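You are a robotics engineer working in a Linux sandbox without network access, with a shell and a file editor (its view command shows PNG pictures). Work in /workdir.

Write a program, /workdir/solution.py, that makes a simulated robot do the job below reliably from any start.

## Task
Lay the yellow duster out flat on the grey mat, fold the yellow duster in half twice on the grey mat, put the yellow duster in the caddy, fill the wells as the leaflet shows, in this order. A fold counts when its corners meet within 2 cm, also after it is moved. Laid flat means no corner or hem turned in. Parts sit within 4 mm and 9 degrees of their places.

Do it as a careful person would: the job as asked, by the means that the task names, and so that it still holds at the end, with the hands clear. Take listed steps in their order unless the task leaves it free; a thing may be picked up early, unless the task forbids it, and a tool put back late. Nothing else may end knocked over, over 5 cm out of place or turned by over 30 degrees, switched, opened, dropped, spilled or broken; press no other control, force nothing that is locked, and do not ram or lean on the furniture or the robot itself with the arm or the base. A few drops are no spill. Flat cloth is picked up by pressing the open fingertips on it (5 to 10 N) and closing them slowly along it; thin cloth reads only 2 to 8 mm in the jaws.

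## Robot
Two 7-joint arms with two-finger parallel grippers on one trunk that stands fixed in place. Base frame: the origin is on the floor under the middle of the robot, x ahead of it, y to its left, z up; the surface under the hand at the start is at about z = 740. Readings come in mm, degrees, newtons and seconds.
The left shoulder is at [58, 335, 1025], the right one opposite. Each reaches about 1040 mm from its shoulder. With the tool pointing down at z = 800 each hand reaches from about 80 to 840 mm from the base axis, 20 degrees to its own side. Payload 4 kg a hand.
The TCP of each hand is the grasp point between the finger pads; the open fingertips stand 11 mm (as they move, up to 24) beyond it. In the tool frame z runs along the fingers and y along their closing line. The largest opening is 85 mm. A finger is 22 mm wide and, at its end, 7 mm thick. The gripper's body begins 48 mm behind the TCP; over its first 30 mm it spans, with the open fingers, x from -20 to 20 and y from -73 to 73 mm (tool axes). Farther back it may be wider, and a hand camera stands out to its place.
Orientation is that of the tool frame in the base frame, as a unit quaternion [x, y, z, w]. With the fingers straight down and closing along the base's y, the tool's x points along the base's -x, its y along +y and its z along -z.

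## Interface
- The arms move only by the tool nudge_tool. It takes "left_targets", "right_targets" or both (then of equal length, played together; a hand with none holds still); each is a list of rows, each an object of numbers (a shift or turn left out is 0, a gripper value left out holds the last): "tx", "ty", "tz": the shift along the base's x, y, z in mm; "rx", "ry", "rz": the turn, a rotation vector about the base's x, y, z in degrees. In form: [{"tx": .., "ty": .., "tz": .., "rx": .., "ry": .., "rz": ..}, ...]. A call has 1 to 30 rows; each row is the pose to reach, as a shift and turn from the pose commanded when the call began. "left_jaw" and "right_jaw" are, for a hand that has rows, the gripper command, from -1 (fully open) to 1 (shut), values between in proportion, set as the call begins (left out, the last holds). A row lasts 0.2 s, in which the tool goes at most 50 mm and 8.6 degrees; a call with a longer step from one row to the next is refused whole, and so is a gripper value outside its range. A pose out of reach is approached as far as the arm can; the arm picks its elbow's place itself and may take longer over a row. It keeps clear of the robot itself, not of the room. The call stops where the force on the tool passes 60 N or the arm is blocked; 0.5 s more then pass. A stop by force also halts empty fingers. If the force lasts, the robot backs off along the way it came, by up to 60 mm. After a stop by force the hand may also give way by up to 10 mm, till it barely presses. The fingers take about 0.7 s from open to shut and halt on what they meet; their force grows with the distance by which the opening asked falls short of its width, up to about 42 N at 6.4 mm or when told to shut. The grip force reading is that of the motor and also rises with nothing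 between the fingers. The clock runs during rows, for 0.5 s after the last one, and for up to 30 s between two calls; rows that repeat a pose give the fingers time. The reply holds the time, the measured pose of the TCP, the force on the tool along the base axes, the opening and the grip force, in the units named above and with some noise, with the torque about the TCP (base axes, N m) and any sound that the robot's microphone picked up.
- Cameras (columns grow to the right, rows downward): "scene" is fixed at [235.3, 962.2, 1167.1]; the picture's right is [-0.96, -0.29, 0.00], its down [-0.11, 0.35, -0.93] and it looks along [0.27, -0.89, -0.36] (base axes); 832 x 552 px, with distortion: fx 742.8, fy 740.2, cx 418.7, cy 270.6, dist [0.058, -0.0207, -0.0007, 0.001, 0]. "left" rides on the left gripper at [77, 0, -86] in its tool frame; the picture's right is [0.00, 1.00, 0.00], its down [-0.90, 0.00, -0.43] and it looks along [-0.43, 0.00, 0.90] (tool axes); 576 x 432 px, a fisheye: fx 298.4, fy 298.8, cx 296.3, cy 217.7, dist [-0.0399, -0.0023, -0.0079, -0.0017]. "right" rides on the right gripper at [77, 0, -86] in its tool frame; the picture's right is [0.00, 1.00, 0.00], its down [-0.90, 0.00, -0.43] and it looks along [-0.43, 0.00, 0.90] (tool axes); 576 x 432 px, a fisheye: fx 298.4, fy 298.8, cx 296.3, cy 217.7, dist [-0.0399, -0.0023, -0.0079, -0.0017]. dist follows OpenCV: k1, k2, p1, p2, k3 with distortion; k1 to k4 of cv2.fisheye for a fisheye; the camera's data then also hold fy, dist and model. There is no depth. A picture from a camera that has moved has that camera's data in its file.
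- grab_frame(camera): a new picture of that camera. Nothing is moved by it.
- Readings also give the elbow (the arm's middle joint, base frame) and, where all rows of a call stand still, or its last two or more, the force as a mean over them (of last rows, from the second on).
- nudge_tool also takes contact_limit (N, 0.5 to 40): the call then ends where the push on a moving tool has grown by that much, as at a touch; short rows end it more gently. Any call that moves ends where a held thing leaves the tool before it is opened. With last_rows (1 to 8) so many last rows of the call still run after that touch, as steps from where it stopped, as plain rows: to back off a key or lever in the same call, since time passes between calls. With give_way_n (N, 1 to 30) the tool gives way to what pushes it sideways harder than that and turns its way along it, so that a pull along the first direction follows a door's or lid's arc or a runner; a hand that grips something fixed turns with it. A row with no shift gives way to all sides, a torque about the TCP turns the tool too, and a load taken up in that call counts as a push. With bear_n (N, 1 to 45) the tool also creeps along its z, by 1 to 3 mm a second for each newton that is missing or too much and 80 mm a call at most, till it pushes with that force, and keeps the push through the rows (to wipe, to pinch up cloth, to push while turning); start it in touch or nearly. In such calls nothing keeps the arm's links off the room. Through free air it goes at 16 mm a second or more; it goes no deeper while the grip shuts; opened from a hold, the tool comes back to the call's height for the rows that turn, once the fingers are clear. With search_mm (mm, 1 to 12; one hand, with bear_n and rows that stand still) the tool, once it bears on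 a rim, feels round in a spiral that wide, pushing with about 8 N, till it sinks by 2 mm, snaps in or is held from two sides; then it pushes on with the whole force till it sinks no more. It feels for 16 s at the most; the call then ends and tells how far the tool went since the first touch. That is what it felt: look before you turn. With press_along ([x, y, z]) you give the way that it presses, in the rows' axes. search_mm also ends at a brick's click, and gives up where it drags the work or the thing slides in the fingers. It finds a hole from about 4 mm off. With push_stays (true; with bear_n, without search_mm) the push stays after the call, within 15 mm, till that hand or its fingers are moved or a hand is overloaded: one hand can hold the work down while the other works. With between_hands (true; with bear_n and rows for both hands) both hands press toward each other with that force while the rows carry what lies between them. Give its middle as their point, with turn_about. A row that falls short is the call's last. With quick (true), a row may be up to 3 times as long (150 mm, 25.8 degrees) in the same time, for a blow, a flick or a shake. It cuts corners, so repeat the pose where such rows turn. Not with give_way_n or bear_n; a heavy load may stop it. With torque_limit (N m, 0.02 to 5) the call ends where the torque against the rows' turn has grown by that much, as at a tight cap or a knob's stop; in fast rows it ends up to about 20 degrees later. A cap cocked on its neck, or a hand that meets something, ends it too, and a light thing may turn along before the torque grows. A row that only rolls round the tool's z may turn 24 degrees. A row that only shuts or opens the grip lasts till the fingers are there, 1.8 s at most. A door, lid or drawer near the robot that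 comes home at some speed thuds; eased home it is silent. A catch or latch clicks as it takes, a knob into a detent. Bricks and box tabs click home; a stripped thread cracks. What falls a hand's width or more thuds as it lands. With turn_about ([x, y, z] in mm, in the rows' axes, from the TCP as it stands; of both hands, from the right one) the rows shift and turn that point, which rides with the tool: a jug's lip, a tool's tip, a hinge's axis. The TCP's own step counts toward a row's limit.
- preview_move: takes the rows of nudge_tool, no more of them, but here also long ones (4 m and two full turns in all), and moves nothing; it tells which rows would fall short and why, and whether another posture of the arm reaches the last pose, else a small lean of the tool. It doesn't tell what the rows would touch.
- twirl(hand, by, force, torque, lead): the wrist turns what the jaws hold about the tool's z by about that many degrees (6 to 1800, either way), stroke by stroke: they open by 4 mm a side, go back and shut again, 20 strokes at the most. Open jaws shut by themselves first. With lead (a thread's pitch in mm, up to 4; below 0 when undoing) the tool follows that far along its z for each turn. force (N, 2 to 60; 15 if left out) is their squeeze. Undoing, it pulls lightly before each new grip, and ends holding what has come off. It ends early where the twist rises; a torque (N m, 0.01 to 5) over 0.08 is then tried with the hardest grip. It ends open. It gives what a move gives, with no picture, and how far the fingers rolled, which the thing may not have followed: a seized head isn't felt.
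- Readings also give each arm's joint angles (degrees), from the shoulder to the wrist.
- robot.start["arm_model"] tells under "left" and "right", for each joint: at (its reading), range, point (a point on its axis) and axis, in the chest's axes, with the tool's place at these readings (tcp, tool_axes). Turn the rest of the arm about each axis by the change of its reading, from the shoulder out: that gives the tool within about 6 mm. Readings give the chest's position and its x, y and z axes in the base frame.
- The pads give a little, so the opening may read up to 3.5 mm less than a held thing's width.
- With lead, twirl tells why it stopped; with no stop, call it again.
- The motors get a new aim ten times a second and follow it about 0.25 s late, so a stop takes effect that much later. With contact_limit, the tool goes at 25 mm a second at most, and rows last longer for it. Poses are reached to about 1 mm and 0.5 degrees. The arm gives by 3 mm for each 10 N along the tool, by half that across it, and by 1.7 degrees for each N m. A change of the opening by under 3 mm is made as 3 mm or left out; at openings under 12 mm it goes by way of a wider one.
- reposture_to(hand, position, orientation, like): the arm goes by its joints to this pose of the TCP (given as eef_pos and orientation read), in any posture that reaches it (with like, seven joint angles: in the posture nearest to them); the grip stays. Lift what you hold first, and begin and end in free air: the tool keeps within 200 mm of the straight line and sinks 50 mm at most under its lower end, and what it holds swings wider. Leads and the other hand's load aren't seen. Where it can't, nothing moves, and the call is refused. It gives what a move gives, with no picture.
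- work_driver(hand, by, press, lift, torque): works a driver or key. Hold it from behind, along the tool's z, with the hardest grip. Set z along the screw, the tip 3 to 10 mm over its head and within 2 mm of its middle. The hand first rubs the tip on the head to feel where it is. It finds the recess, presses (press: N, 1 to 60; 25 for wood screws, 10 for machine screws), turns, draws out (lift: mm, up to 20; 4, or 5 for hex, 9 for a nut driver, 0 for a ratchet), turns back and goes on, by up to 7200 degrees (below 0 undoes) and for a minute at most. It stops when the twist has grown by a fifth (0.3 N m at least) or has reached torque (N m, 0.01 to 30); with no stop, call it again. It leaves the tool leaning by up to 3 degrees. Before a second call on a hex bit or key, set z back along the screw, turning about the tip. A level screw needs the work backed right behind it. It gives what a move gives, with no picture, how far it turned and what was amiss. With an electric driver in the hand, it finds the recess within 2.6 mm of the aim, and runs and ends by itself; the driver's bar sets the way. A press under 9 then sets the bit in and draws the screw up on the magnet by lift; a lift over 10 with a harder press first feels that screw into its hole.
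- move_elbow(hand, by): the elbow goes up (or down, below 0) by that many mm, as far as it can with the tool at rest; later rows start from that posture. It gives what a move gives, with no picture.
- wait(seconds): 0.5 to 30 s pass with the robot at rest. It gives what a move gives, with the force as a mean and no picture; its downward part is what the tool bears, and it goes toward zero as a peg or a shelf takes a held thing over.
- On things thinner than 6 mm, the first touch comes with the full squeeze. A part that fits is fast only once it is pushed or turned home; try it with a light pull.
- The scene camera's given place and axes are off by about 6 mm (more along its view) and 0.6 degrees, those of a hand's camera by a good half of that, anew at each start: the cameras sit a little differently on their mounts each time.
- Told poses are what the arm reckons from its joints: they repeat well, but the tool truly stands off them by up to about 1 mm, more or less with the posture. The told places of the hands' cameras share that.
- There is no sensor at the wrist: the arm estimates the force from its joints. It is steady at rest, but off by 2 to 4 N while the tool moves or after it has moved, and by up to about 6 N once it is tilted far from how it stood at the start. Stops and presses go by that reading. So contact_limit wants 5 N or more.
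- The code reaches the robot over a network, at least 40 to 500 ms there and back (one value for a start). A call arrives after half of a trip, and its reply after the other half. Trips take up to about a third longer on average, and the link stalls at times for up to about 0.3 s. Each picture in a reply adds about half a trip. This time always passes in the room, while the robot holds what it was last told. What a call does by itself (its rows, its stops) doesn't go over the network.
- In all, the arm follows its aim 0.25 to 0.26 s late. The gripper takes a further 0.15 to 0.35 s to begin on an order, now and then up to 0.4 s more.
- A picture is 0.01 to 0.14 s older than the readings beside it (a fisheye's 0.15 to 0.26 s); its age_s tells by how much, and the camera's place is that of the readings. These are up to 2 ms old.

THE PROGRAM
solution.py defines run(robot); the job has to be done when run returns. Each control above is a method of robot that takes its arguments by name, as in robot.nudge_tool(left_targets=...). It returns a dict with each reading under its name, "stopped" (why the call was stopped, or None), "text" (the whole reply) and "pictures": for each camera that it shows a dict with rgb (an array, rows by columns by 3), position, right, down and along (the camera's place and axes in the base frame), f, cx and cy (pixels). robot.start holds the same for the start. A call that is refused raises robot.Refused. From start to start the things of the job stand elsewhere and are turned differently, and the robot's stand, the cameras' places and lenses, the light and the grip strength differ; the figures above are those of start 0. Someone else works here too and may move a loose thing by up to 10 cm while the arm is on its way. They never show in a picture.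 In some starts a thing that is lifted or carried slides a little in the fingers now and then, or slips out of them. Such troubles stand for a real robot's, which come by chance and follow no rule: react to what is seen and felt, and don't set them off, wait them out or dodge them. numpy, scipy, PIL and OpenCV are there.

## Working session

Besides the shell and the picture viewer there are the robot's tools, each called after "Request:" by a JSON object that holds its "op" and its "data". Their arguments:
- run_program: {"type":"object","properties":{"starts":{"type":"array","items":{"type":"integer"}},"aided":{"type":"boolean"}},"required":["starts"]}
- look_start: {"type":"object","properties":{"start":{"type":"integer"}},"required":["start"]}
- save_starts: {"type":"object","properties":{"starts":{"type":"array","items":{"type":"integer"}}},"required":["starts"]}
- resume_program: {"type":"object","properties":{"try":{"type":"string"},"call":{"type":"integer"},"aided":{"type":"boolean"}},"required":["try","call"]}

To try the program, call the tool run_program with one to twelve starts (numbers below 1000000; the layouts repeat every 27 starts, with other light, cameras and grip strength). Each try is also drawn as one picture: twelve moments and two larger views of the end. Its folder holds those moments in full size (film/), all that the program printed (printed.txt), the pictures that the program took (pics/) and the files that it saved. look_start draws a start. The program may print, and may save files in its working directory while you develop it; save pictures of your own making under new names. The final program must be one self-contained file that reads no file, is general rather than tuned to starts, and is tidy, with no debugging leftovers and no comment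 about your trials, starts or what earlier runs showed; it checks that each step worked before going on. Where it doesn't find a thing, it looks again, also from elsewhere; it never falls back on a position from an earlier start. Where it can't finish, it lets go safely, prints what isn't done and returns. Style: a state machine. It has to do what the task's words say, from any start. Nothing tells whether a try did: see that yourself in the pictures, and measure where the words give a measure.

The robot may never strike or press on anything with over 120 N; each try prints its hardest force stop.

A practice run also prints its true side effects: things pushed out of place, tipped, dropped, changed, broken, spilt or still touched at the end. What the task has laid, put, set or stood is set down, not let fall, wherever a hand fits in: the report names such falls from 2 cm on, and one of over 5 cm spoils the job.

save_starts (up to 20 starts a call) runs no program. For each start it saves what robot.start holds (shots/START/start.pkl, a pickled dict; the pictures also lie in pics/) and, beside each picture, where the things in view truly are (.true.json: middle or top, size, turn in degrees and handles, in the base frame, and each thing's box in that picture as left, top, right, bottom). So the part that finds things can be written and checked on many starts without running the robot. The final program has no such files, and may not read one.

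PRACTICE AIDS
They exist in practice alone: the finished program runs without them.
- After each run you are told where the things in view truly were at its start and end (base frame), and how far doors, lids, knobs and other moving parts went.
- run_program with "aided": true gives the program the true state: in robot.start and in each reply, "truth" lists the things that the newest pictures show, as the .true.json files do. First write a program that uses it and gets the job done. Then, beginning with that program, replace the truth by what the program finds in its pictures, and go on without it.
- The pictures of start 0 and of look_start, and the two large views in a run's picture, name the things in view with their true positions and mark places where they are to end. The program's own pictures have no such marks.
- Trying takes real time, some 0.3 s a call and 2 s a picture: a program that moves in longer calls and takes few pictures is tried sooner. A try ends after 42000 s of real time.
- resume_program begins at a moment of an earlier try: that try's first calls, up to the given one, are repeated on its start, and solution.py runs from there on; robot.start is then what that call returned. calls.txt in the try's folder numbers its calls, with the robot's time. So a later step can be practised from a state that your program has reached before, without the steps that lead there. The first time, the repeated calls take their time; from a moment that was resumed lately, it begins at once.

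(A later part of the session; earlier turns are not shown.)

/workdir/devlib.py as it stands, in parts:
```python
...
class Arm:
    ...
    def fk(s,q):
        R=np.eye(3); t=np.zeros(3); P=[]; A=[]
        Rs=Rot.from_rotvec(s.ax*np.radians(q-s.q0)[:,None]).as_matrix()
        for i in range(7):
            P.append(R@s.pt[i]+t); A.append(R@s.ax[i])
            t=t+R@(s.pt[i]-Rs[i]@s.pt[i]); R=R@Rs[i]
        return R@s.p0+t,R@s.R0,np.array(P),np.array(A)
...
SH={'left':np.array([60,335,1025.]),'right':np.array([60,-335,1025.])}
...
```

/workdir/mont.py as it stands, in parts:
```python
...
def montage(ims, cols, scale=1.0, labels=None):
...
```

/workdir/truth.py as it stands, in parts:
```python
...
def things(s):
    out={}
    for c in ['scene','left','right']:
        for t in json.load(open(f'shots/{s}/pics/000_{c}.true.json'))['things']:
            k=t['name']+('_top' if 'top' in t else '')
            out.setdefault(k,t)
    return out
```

```bash
cd /workdir; cat runs/013_start11/solution.py; echo ------------; cat runs/063_start11/solution.py
```

```text
import sys; sys.path.insert(0,'/workdir')
from devlib import *
def run(robot):
    b=Bot(robot)
    C=b.duster(); M=np.array(b.truth['grey mat']['centre']); my=wrap(b.truth['grey mat']['yaw']+90)
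    ex=hdir(my); ey=hdir(my+90); M[2]=745
    e=unit((C[1]-C[2])*[1,1,0]); th=heading(e); n=np.cross(e,UP)
    gl=C[2]+30*e+14*n; gl[2]=741
    gr=C[1]-14*e+30*n; gr[2]=741
    tl=M+ey*(151-14)-ex*(151-49); tr=M+ey*(151-49)+ex*(151-14)
    ll=max(48,minlean('left',gl,th-85)); lr=max(minlean('right',gr,th),minlean('right',tr+ey*30,my)); print('leans',ll,lr)
    RL=tool(90+th,ll,th-90); RR=tool(th-180,lr,th)
    travel(b,right=(gr+[-60,0,200],RR),left=([520,gl[1]+280,950],RL))
    pinch(b,{'right':(gr,RR)})
    b.go(right=(b.pose('right')[0]-e*17+UP*8,None),left=(gl+[0,80,90],RL)); b.show('left'); b.show('right')
    pinch(b,{'left':(gl,RL)})
    b.look('right'); b.look('left'); b.duster()
    gr=gr-e*17
    back=-ey*(175+151-14)
    def poses(pl,pr,a):
        Rl=tool(90+a,ll,a-90); Rr=tool(a-180,lr,a)
        return (tcp(pl,Rl,0),Rl),(tcp(pr,Rr,0),Rr)
    hl=tl+back+UP*300; hr=tr+back+ey*35+UP*265
    P=[]
    for t in np.linspace(0,1,9)[1:]:
        k=np.array([t,t,t**0.7]); P.append(poses(gl+(hl-gl)*k,gr+(hr-gr)*k,th+(my-th)*t))
    b.go(left=[p[0] for p in P],right=[p[1] for p in P],step=25,turn=5); b.show('left','up'); b.show('right','up')
    b.look('scene'); b.look('left'); b.duster()
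    P=[poses(hl+ey*20-UP*30,hr+ey*20-UP*30,my),poses(tl-ey*45+UP*35,tr-ey*45+UP*25,my),poses(tl-ey*8+UP*3,tr-ey*8+UP*3,my)]
    b.go(left=[p[0] for p in P],right=[p[1] for p in P],step=20,turn=5); b.show('left','down'); b.show('right','down')
    b.look('scene'); b.look('left'); b.look('right'); b.duster()
    press(b,['left','right'],7)
    a={h+'_targets':[dict(tx=float(d[0]*k),ty=float(d[1]*k)) for k in (.3,.7,1,1)] for h,d in (('left',-ex*19),('right',ey*19))}
    b.note(robot.nudge_tool(**a,left_jaw=jaw(40),right_jaw=jaw(40),bear_n=7,press_along=[0,0,-1])); b.show('right','open');b.show('left','open')
    b.look('left'); b.look('right'); b.duster()
    drag(b,{'left':ey*8,'right':ey*8},7,2)
    rise(b,SH,60)
    b.look('left'); b.look('right')
    view(b,M); print(M,my)
------------
import sys; sys.path.insert(0,'/workdir')
from devlib import *
def run(robot):
    b=Bot(robot); b.hold({'left':None},1); b.look('left')
    M,ex,ey,yw=matframe(b); C=rel(b)
    D=lambda v: dict(zip(SH,v)); sg=D((1,-1))
    R=lambda h,l=0: tool(yw+180-90*sg[h],l,yw+180)
    g=D(((C[1]+C[2])/2-ey*16,(C[0]+C[3])/2+ey*16))
    for h in SH: g[h][2]=745
    travel(b,**{h:(g[h]+UP*120,R(h)) for h in SH})
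    gather(b,{h:(g[h],R(h)) for h in SH}); b.hold({h:0 for h in SH},1); b.look('left'); b.look('right'); rel(b)
    assert min(b.r[h+'_width'] for h in SH)>1.8
    half=np.linalg.norm(g['left']-g['right'])/2; xs=-185+140; L=136; y0=-31
    at=lambda h,x,z,l=0: (mid(M+ex*x+ey*(sg[h]*half+y0)+UP*z,R(h,l)),R(h,l))
    b.go(**{h:[(b.pose(h)[0]+UP*100,None),at(h,xs-L-50,L+25,10)] for h in SH},step=20)
    b.go(**{h:[at(h,xs-L-40,L-12,10),at(h,xs-L+30,L-54,10)] for h in SH},step=10); b.look('left'); b.look('right'); rel(b)
    b.go(**{h:[at(h,xs-45,28,10),at(h,xs-25,10,10)] for h in SH},step=10); b.look('left'); b.look('right'); C=rel(b)
    x=D((xs-25,xs-25)); K=D(((1,2),(0,3)))
    for k in range(2):
        for h in SH: x[h]+=max(0,-186-np.mean([(C[i]-M)@ex for i in K[h]]))*.9
        b.go(**{h:at(h,x[h],8,10) for h in SH},step=4); b.look('left'); C=rel(b)
    b.go(**{h:at(h,x[h]+6,6,10) for h in SH},jaws={h:16 for h in SH},step=4)
    b.go(**{h:[at(h,x[h]+30,8,10),at(h,x[h]+35,80,5)] for h in SH},step=10)
    b.look('left'); b.look('right'); C=rel(b)
    M,ex,ey,P,T=frame(b)
    X=D((-167,-62)); yaw=D((0,180)); mu=D((18,0)); lam=D((8,10)); W=D((56,44))
    def at(y,z,w=None): 
        return {h:(lowedge(P(X[h],-180+y,z-4),T(yaw[h],mu[h],lam[h]),W[h] if w is None else w,-ey),T(yaw[h],mu[h],lam[h])) for h in SH}
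    travel(b,right=at(-13,120)['right'],jaws={'right':44})
    travel(b,**at(-13,50),jaws=W); b.go(**at(-13,-.3),step=8)
    for h in SH: b.show(h); b.look(h)
    b.go(**at(-1,-.3),step=1.5)
    b.go(**{h:[at(2,4)[h],at(16,16)[h]] for h in SH},step=1.5); b.look('left'); b.look('right'); rel(b)
    for w in (36,24,12,0):
        b.go(**at(18,15,w),step=3,jaws={h:w for h in SH})
    b.hold({h:0 for h in SH},1)
    for h in SH: b.show(h); b.look(h)
    C=rel(b)
    def at(y,z,ly,m): return {h:(mid(P(X[h],y,z),T(yaw[h],m*(h=='left'),ly)),T(yaw[h],m*(h=='left'),ly)) for h in SH}
    def go(*S,**k):
        b.go(**{h:[s[h] for s in S] for h in SH},**{'step':12,'turn':5,**k}); b.look('left'); b.look('right'); rel(b)
        for h in SH: b.show(h)
    yt=((C[1]+C[2])/2-M)@ey
    go(at(-140,55,0,18),at(-90,90,-5,18),at(-30,100,-10,18))
    go(at(30,85,-10,18),at(yt-45,50,-15,18),at(yt-17,22,-20,18),at(yt-12,11,-20,18))
    go(at(yt-2,12,-20,18),jaws={h:24 for h in SH},step=4)
    go(at(yt+12,22,-20,18),at(yt+20,100,-10,10))
```

```bash
cd /workdir; cat mont.py truth.py pics.py crop.py pr.sh; python - <<'E'
import cv2, numpy as np
from mont import montage
ims=[cv2.imread(f'shots/{s}/pics/000_scene.png') for s in (0,4,12,15,19,23)]
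m=montage(ims,2,1.0,[str(s) for s in (0,4,12,15,19,23)])
print(type(m))
cv2.imwrite('v/a.png',m)
E
cat shots/11/pics/000_scene.true.json | head -c 5000
```

```text
import cv2, numpy as np, sys
def montage(ims, cols, scale=1.0, labels=None):
    ims=[cv2.resize(i,None,fx=scale,fy=scale,interpolation=cv2.INTER_AREA if scale<1 else cv2.INTER_CUBIC) for i in ims]
    h=max(i.shape[0] for i in ims); w=max(i.shape[1] for i in ims)
    rows=(len(ims)+cols-1)//cols
    out=np.zeros((rows*h,cols*w,3),np.uint8)
    for k,i in enumerate(ims):
        if i.ndim==2: i=cv2.cvtColor(i,cv2.COLOR_GRAY2BGR)
        i=i.copy()
        if labels is not None: cv2.putText(i,str(labels[k]),(4,18),0,0.6,(0,0,255),2)
        r,c=divmod(k,cols); out[r*h:r*h+i.shape[0],c*w:c*w+i.shape[1]]=i
    return out
import json, pickle, numpy as np
def things(s):
    out={}
    for c in ['scene','left','right']:
        for t in json.load(open(f'shots/{s}/pics/000_{c}.true.json'))['things']:
            k=t['name']+('_top' if 'top' in t else '')
            out.setdefault(k,t)
    return out
import sys,glob
from mont import *
run=sys.argv[1]
lo=int(sys.argv[2]) if len(sys.argv)>2 else 1; hi=int(sys.argv[3]) if len(sys.argv)>3 else 9999
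cols=int(sys.argv[4]) if len(sys.argv)>4 else 4; sc=float(sys.argv[5]) if len(sys.argv)>5 else 0.8
cam=sys.argv[6] if len(sys.argv)>6 else ''
fs=[f for f in sorted(glob.glob(f'runs/{run}*/pics/*.png')) if lo<=int(f.split('/')[-1].split('_')[0])<=hi and cam in f.split('/')[-1]]
ims=[cv2.imread(f) for f in fs]
ims=[cv2.resize(i,(576,382),interpolation=cv2.INTER_AREA) if i.shape[1]>576 and cam!='scene' else i for i in ims]
cv2.imwrite('v/a.png',montage(ims,cols,sc,[f.split('/')[1].split('start')[-1]+' '+f.split('/')[-1][:-4] for f in fs])); print(len(fs))
import sys,glob
from mont import *
run=sys.argv[1]; x0,y0,x1,y1=map(int,sys.argv[2].split(',')); cols=int(sys.argv[3]); sc=float(sys.argv[4]); cam=sys.argv[5] if len(sys.argv)>5 else ''
lo=int(sys.argv[6]) if len(sys.argv)>6 else 1; hi=int(sys.argv[7]) if len(sys.argv)>7 else 9999
fs=[f for f in sorted(glob.glob(f'runs/{run}*/pics/*.png')) if lo<=int(f.split('/')[-1].split('_')[0])<=hi and any(c in f.split('/')[-1] for c in cam.split(','))]
ims=[cv2.imread(f)[y0:y1,x0:x1] for f in fs]
cv2.imwrite('v/a.png',montage(ims,cols,sc,[f.split('/')[-1][:-4] for f in fs])); print(len(fs))
#!/bin/bash
# compact print of a run
sed -e 's/ q \[.*//' -e 's/\.0\([],]\)/\1/g' runs/$1*/printed.txt | cut -c1-${2:-140}
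<class 'numpy.ndarray'>
{"time_s": 0.0, "things": [{"name": "yellow duster", "centre": [735.0, -456.0, 741.0], "corners": [[538.0, -385.0, 741.0], [635.0, -588.0, 747.0], [940.0, -536.0, 741.0], [815.0, -261.0, 742.0]], "top_z": 754.0, "own_corners": [[940.0, -536.0, 741.0], [815.0, -261.0, 742.0], [538.0, -385.0, 741.0], [680.0, -540.0, 749.0]], "lies_open": 0.98, "box": [487, 225, 647, 275]}, {"name": "grey mat", "top": [595.0, -100.0, 744.0], "size": [356.0, 356.0], "yaw": -86.0}, {"name": "caddy", "top": [531.0, 220.0, 746.0], "size": [194.0, 200.0], "yaw": -90.0}, {"name": "caddy", "centre": [580.0, 220.0, 755.0], "size": [206.0, 310.0, 30.0], "yaw": -90.0, "tilt": 0, "foot_top_z": [740.0, 770.0], "box": [287, 310, 563, 447]}, {"name": "silver paint bottle", "centre": [399.0, 395.0, 755.0], "size": [30.0, 30.0, 74.0], "yaw": -94.0, "tilt": 90, "foot_top_z": [734.0, 775.0], "box": [414, 445, 482, 497]}, {"name": "gold paint bottle", "centre": [690.0, 477.0, 783.0], "size": [30.0, 30.0, 74.0], "yaw": -159.0, "tilt": 0, "foot_top_z": [746.0, 820.0], "box": [196, 360, 227, 425]}, {"name": "black paint bottle", "centre": [715.0, 368.0, 783.0], "size": [30.0, 30.0, 74.0], "yaw": -123.0, "tilt": 0, "foot_top_z": [746.0, 820.0], "box": [257, 327, 284, 386]}, {"name": "white glue bottle", "centre": [648.0, 558.0, 757.0], "size": [34.0, 34.0, 92.0], "yaw": -7.0, "tilt": 90, "foot_top_z": [737.0, 776.0], "box": [128, 423, 218, 472]}, {"name": "red paint dauber", "centre": [423.0, 445.0, 770.0], "size": [22.0, 22.0, 60.0], "yaw": -60.0, "tilt": 0, "foot_top_z": [740.0, 800.0], "box": [388, 444, 410, 504]}, {"name": "blue paint dauber", "centre": [628.0, 443.0, 776.0], "size": [22.0, 22.0, 60.0], "yaw": 170.0, "tilt": 0, "foot_top_z": [746.0, 806.0], "box": [257, 378, 279, 429]},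 {"name": "green paint dauber", "centre": [520.0, 338.0, 769.0], "size": [22.0, 22.0, 60.0], "yaw": 103.0, "tilt": 41, "foot_top_z": [738.0, 801.0], "box": [377, 379, 415, 430]}, {"name": "orange paint dauber", "centre": [580.0, 337.0, 770.0], "size": [22.0, 22.0, 60.0], "yaw": 56.0, "tilt": 37, "foot_top_z": [737.0, 803.0], "box": [344, 364, 377, 413]}, {"name": "grey mat", "centre": [595.0, -100.0, 742.0], "size": [360.0, 360.0, 4.0], "yaw": -86.0, "tilt": 0, "foot_top_z": [740.0, 744.0], "box": [397, 263, 683, 376]}, {"name": "bottle board", "centre": [595.0, 422.0, 743.0], "size": [130.0, 290.0, 6.0], "yaw": -93.0, "tilt": 0, "foot_top_z": [740.0, 746.0], "box": [186, 378, 422, 509]}]}
```

View /workdir/v/a.png

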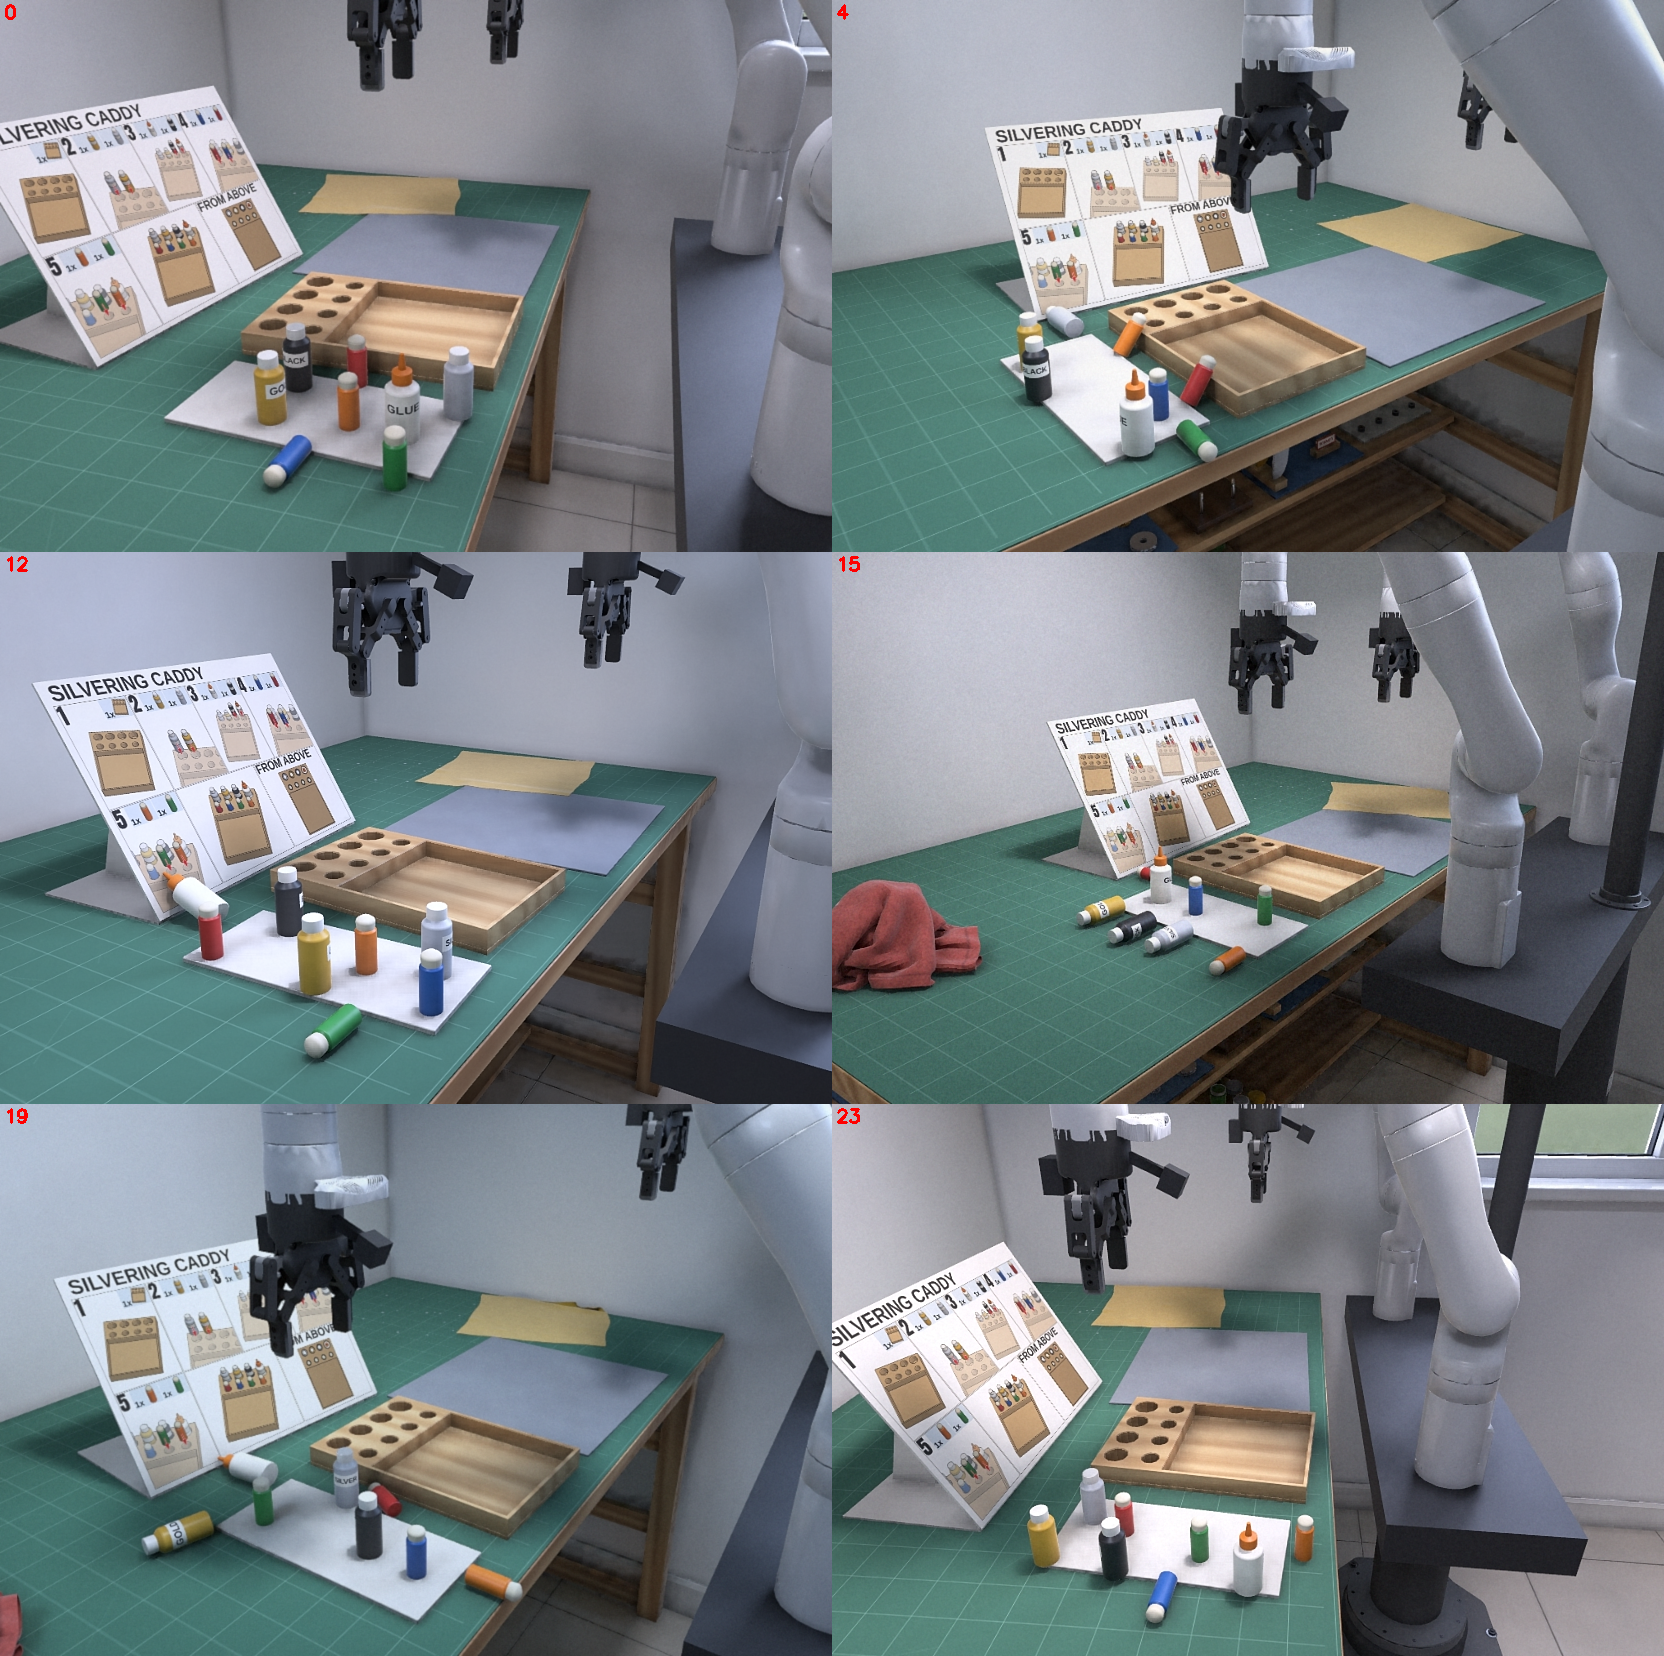

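```bash
cd /workdir; python - <<'E'
import pickle, numpy as np
from devlib import *
from truth import things
np.set_printoptions(precision=2,suppress=True,linewidth=150)
st=pickle.load(open('shots/11/start.pkl','rb'))
print([k for k in st]); print({k:v for k,v in st['pictures']['left'].items() if k!='rgb'})
for h in SH:
    A=Arm(st,h); p,R,P,X=A.fk(np.zeros(7)); print(h,p,R,P,X,A.lim.tolist(),sep='\n')
for s in range(0,40,3):
    st=pickle.load(open(f'shots/{s}/start.pkl','rb')); t=things(s)
    print(s,st['left_eef_pos'],st['right_eef_pos'],st['chest position'],t['grey mat']['centre'],st['left_orientation'],st['pictures']['scene']['position'])
E
```

```text
['stopped', 'text', 'time', 'left_eef_pos', 'left_orientation', 'left_wrist_force', 'left_torque', 'left_width', 'left_grip_force', 'left_joint angles', 'left_elbow', 'right_eef_pos', 'right_orientation', 'right_wrist_force', 'right_torque', 'right_width', 'right_grip_force', 'right_joint angles', 'right_elbow', 'chest position', 'chest axes', 'pictures', 'arm_model']
{'position': array([ 395.4,  267.9, 1156.5]), 'right': array([-0.,  1.,  0.]), 'down': array([0.9 , 0.  , 0.43]), 'along': array([ 0.43,  0.  , -0.9 ]), 'f': 298.4, 'cx': 296.3, 'cy': 217.7, 'fy': 298.8, 'dist': array([-0.04, -0.  , -0.01, -0.  ]), 'model': 'fisheye', 'age_s': 0.245}
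left
[  59.84  328.67 2069.42]
[[-1. -0. -0.]
 [ 0. -1.  0.]
 [-0.  0.  1.]]
[[  60.    329.9   896.4 ]
 [  60.01  335.31 1024.8 ]
 [  59.99  341.6  1235.23]
 [  59.97  335.29 1445.54]
 [  59.95  328.93 1653.93]
 [  59.91  328.68 1759.92]
 [  59.92  328.58 1927.32]]
[[ 0.  0. -1.]
 [ 0.  1.  0.]
 [-0.  0.  1.]
 [ 0.  1.  0.]
 [-0. -0.  1.]
 [ 0.  1.  0.]
 [-0.  0.  1.]]
[[-175.0, 175.0], [-126.0, 126.0], [-175.0, 175.0], [2.0, 145.0], [-175.0, 175.0], [-117.0, 117.0], [-175.0, 175.0]]
right
[  60.01 -328.82 2069.38]
[[-1. -0. -0.]
 [ 0. -1.  0.]
 [-0.  0.  1.]]
[[  60.   -330.1   896.4 ]
 [  60.   -335.5  1024.8 ]
 [  59.98 -341.86 1235.13]
 [  60.01 -335.46 1445.57]
 [  60.03 -329.12 1654.01]
 [  59.98 -328.88 1759.88]
 [  60.   -328.76 1927.38]]
[[ 0.  0.  1.]
 [ 0.  1.  0.]
 [ 0. -0. -1.]
 [-0.  1. -0.]
 [-0. -0. -1.]
 [-0.  1. -0.]
 [ 0. -0. -1.]]
[[-175.0, 175.0], [-126.0, 126.0], [-175.0, 175.0], [2.0, 145.0], [-175.0, 175.0], [-117.0, 117.0], [-175.0, 175.0]]
0 [476.9, 259.6, 1080.2] [438.4, -138.4, 1064.6] [0.1, -0.0, 1024.9] [545.0, -170.0, 742.0] [0.0, 1.0, 0.0, 0.0] [ 235.3  962.2 1167.1]
3 [464.1, 282.3, 1086.9] [373.7, -42.1, 1077.1] [0.1, 0.1, 1024.7] [488.0, -52.0, 742.0] [0.0, 1.0, 0.0, 0.001] [ -47.5 1324.5 1316.3]
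6 [564.6, 332.4, 987.2] [517.9, -164.7, 989.6] [0.2, 0.1, 1024.7] [541.0, -152.0, 742.0] [0.0, 1.0, -0.002, 0.001] [ 120.5  867.9 1206.9]
9 [495.5, 223.5, 1004.7] [489.6, -235.1, 992.6] [-0.3, -0.0, 1024.9] [588.0, -142.0, 742.0] [-0.001, 1.0, 0.001, 0.0] [ 174.  1214.8 1310.7]
12 [486.5, 398.3, 1014.5] [376.2, 7.0, 1010.6] [-0.2, 0.0, 1024.7] [490.0, -22.0, 742.0] [0.0, 1.0, 0.0, 0.0] [  34.2 1073.8 1116.5]
15 [461.2, 287.8, 1049.1] [375.8, -23.3, 1043.6] [-0.1, -0.1, 1024.8] [432.0, -71.0, 742.0] [-0.001, 1.0, 0.0, 0.001] [-256.6 1292.6 1217.6]
18 [464.2, 283.2, 1037.3] [534.8, -99.0, 1007.1] [0.1, 0.2, 1024.8] [533.0, -101.0, 742.0] [0.0, 1.0, 0.0, 0.0] [ 162.   916.8 1223.1]
21 [500.6, 211.1, 998.4] [505.8, -198.8, 1023.3] [0.1, 0.1, 1024.6] [588.0, -125.0, 742.0] [-0.001, 1.0, 0.0, 0.0] [ 192.4 1306.1 1373.3]
24 [481.5, 465.9, 1018.1] [454.6, -71.6, 1040.7] [0.2, 0.1, 1024.8] [502.0, 1.0, 742.0] [0.0, 1.0, 0.001, 0.001] [-102.2 1387.9 1407.9]
27 [498.9, 215.2, 1029.7] [423.2, -180.5, 1077.9] [0.0, -0.0, 1025.0] [545.0, -169.0, 742.0] [-0.001, 1.0, 0.0, 0.0] [ -80.8  846.4 1073.3]
30 [466.8, 419.0, 1055.7] [454.2, -71.5, 1018.0] [0.1, -0.0, 1024.8] [488.0, -52.0, 742.0] [-0.001, 1.0, 0.0, 0.0] [-115.2  887.3 1270.6]
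33 [421.1, 184.3, 1085.5] [496.7, -220.5, 1041.2] [0.0, 0.2, 1024.8] [541.0, -152.0, 742.0] [0.0, 1.0, 0.0, 0.0] [ -78.8  792.4 1080.2]
36 [472.9, 268.4, 1040.9] [430.9, -160.0, 1076.6] [0.0, -0.1, 1024.8] [588.0, -143.0, 742.0] [-0.001, 1.0, 0.001, 0.0] [ -17.5  737.4 1248.9]
39 [421.8, 342.0, 1089.3] [374.4, -37.7, 1049.6] [-0.1, 0.0, 1024.9] [490.0, -22.0, 742.0] [0.0, 1.0, -0.001, 0.002] [ -96.7  920.5 1343.8]
```

```bash
cd /workdir; python - <<'E'
import pickle, numpy as np
for s in range(0,40,2):
    st=pickle.load(open(f'shots/{s}/start.pkl','rb'))
    print(s,np.round(st['left_joint angles']).astype(int).tolist(),np.round(st['right_joint angles']).astype(int).tolist())
E
python - <<'E'
import cv2, numpy as np
from mont import montage
ss=(4,12,15,14)
ims=[cv2.imread(f'/workdir/shots/{s}/pics/000_{c}.png') for c in ('left','right') for s in ss]
cv2.imwrite('/workdir/v/a.png',montage(ims,4,0.8,[str(s) for s in ss]*2))
E
```

```text
0 [-23, 21, -47, 81, 16, 84, 156] [-2, 20, -41, 83, 14, 81, 140]
2 [28, 28, 48, 84, -21, 77, -158] [-9, 18, -45, 84, 12, 83, 144]
4 [-34, 37, -66, 89, 35, 76, 145] [2, 34, -36, 75, 20, 77, 142]
6 [25, 33, 43, 80, -23, 76, -161] [-7, 34, -45, 81, 24, 75, 141]
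8 [-32, 17, -48, 87, 13, 81, 163] [38, 19, -8, 88, 2, 73, 134]
10 [42, 27, 77, 92, -27, 83, -143] [5, 20, -33, 80, 11, 83, 142]
12 [18, 21, 38, 91, -13, 73, -158] [46, 23, 0, 85, 0, 73, 133]
14 [-39, 22, -63, 85, 19, 85, 156] [5, 20, -34, 80, 11, 83, 141]
16 [30, 34, 70, 89, -32, 80, -137] [23, 22, -15, 72, 6, 86, 142]
18 [135, -47, 81, 93, 46, 94, 127] [9, 35, -32, 70, 18, 80, 141]
20 [5, 14, 26, 89, -6, 78, -158] [21, 23, -19, 73, 7, 85, 141]
22 [-10, 25, -38, 82, 16, 78, 151] [-2, 34, -41, 78, 22, 76, 141]
24 [6, 21, 34, 88, -12, 74, -150] [21, 24, -19, 78, 8, 79, 140]
26 [-32, 27, -62, 86, 24, 81, 148] [5, 34, -34, 74, 19, 78, 142]
28 [116, -42, 70, 95, 40, 100, 135] [20, 26, -21, 82, 10, 74, 138]
30 [13, 16, 34, 88, -9, 79, -158] [17, 26, -25, 81, 11, 75, 138]
32 [28, 24, 52, 86, -19, 80, -155] [45, 20, -1, 78, 0, 83, 134]
34 [29, 25, 53, 88, -20, 77, -154] [39, 19, -6, 87, 2, 74, 134]
36 [-31, 26, -59, 88, 22, 79, 150] [-8, 18, -44, 84, 13, 82, 143]
38 [-20, 30, -51, 89, 24, 72, 145] [6, 22, -35, 83, 13, 79, 139]
```

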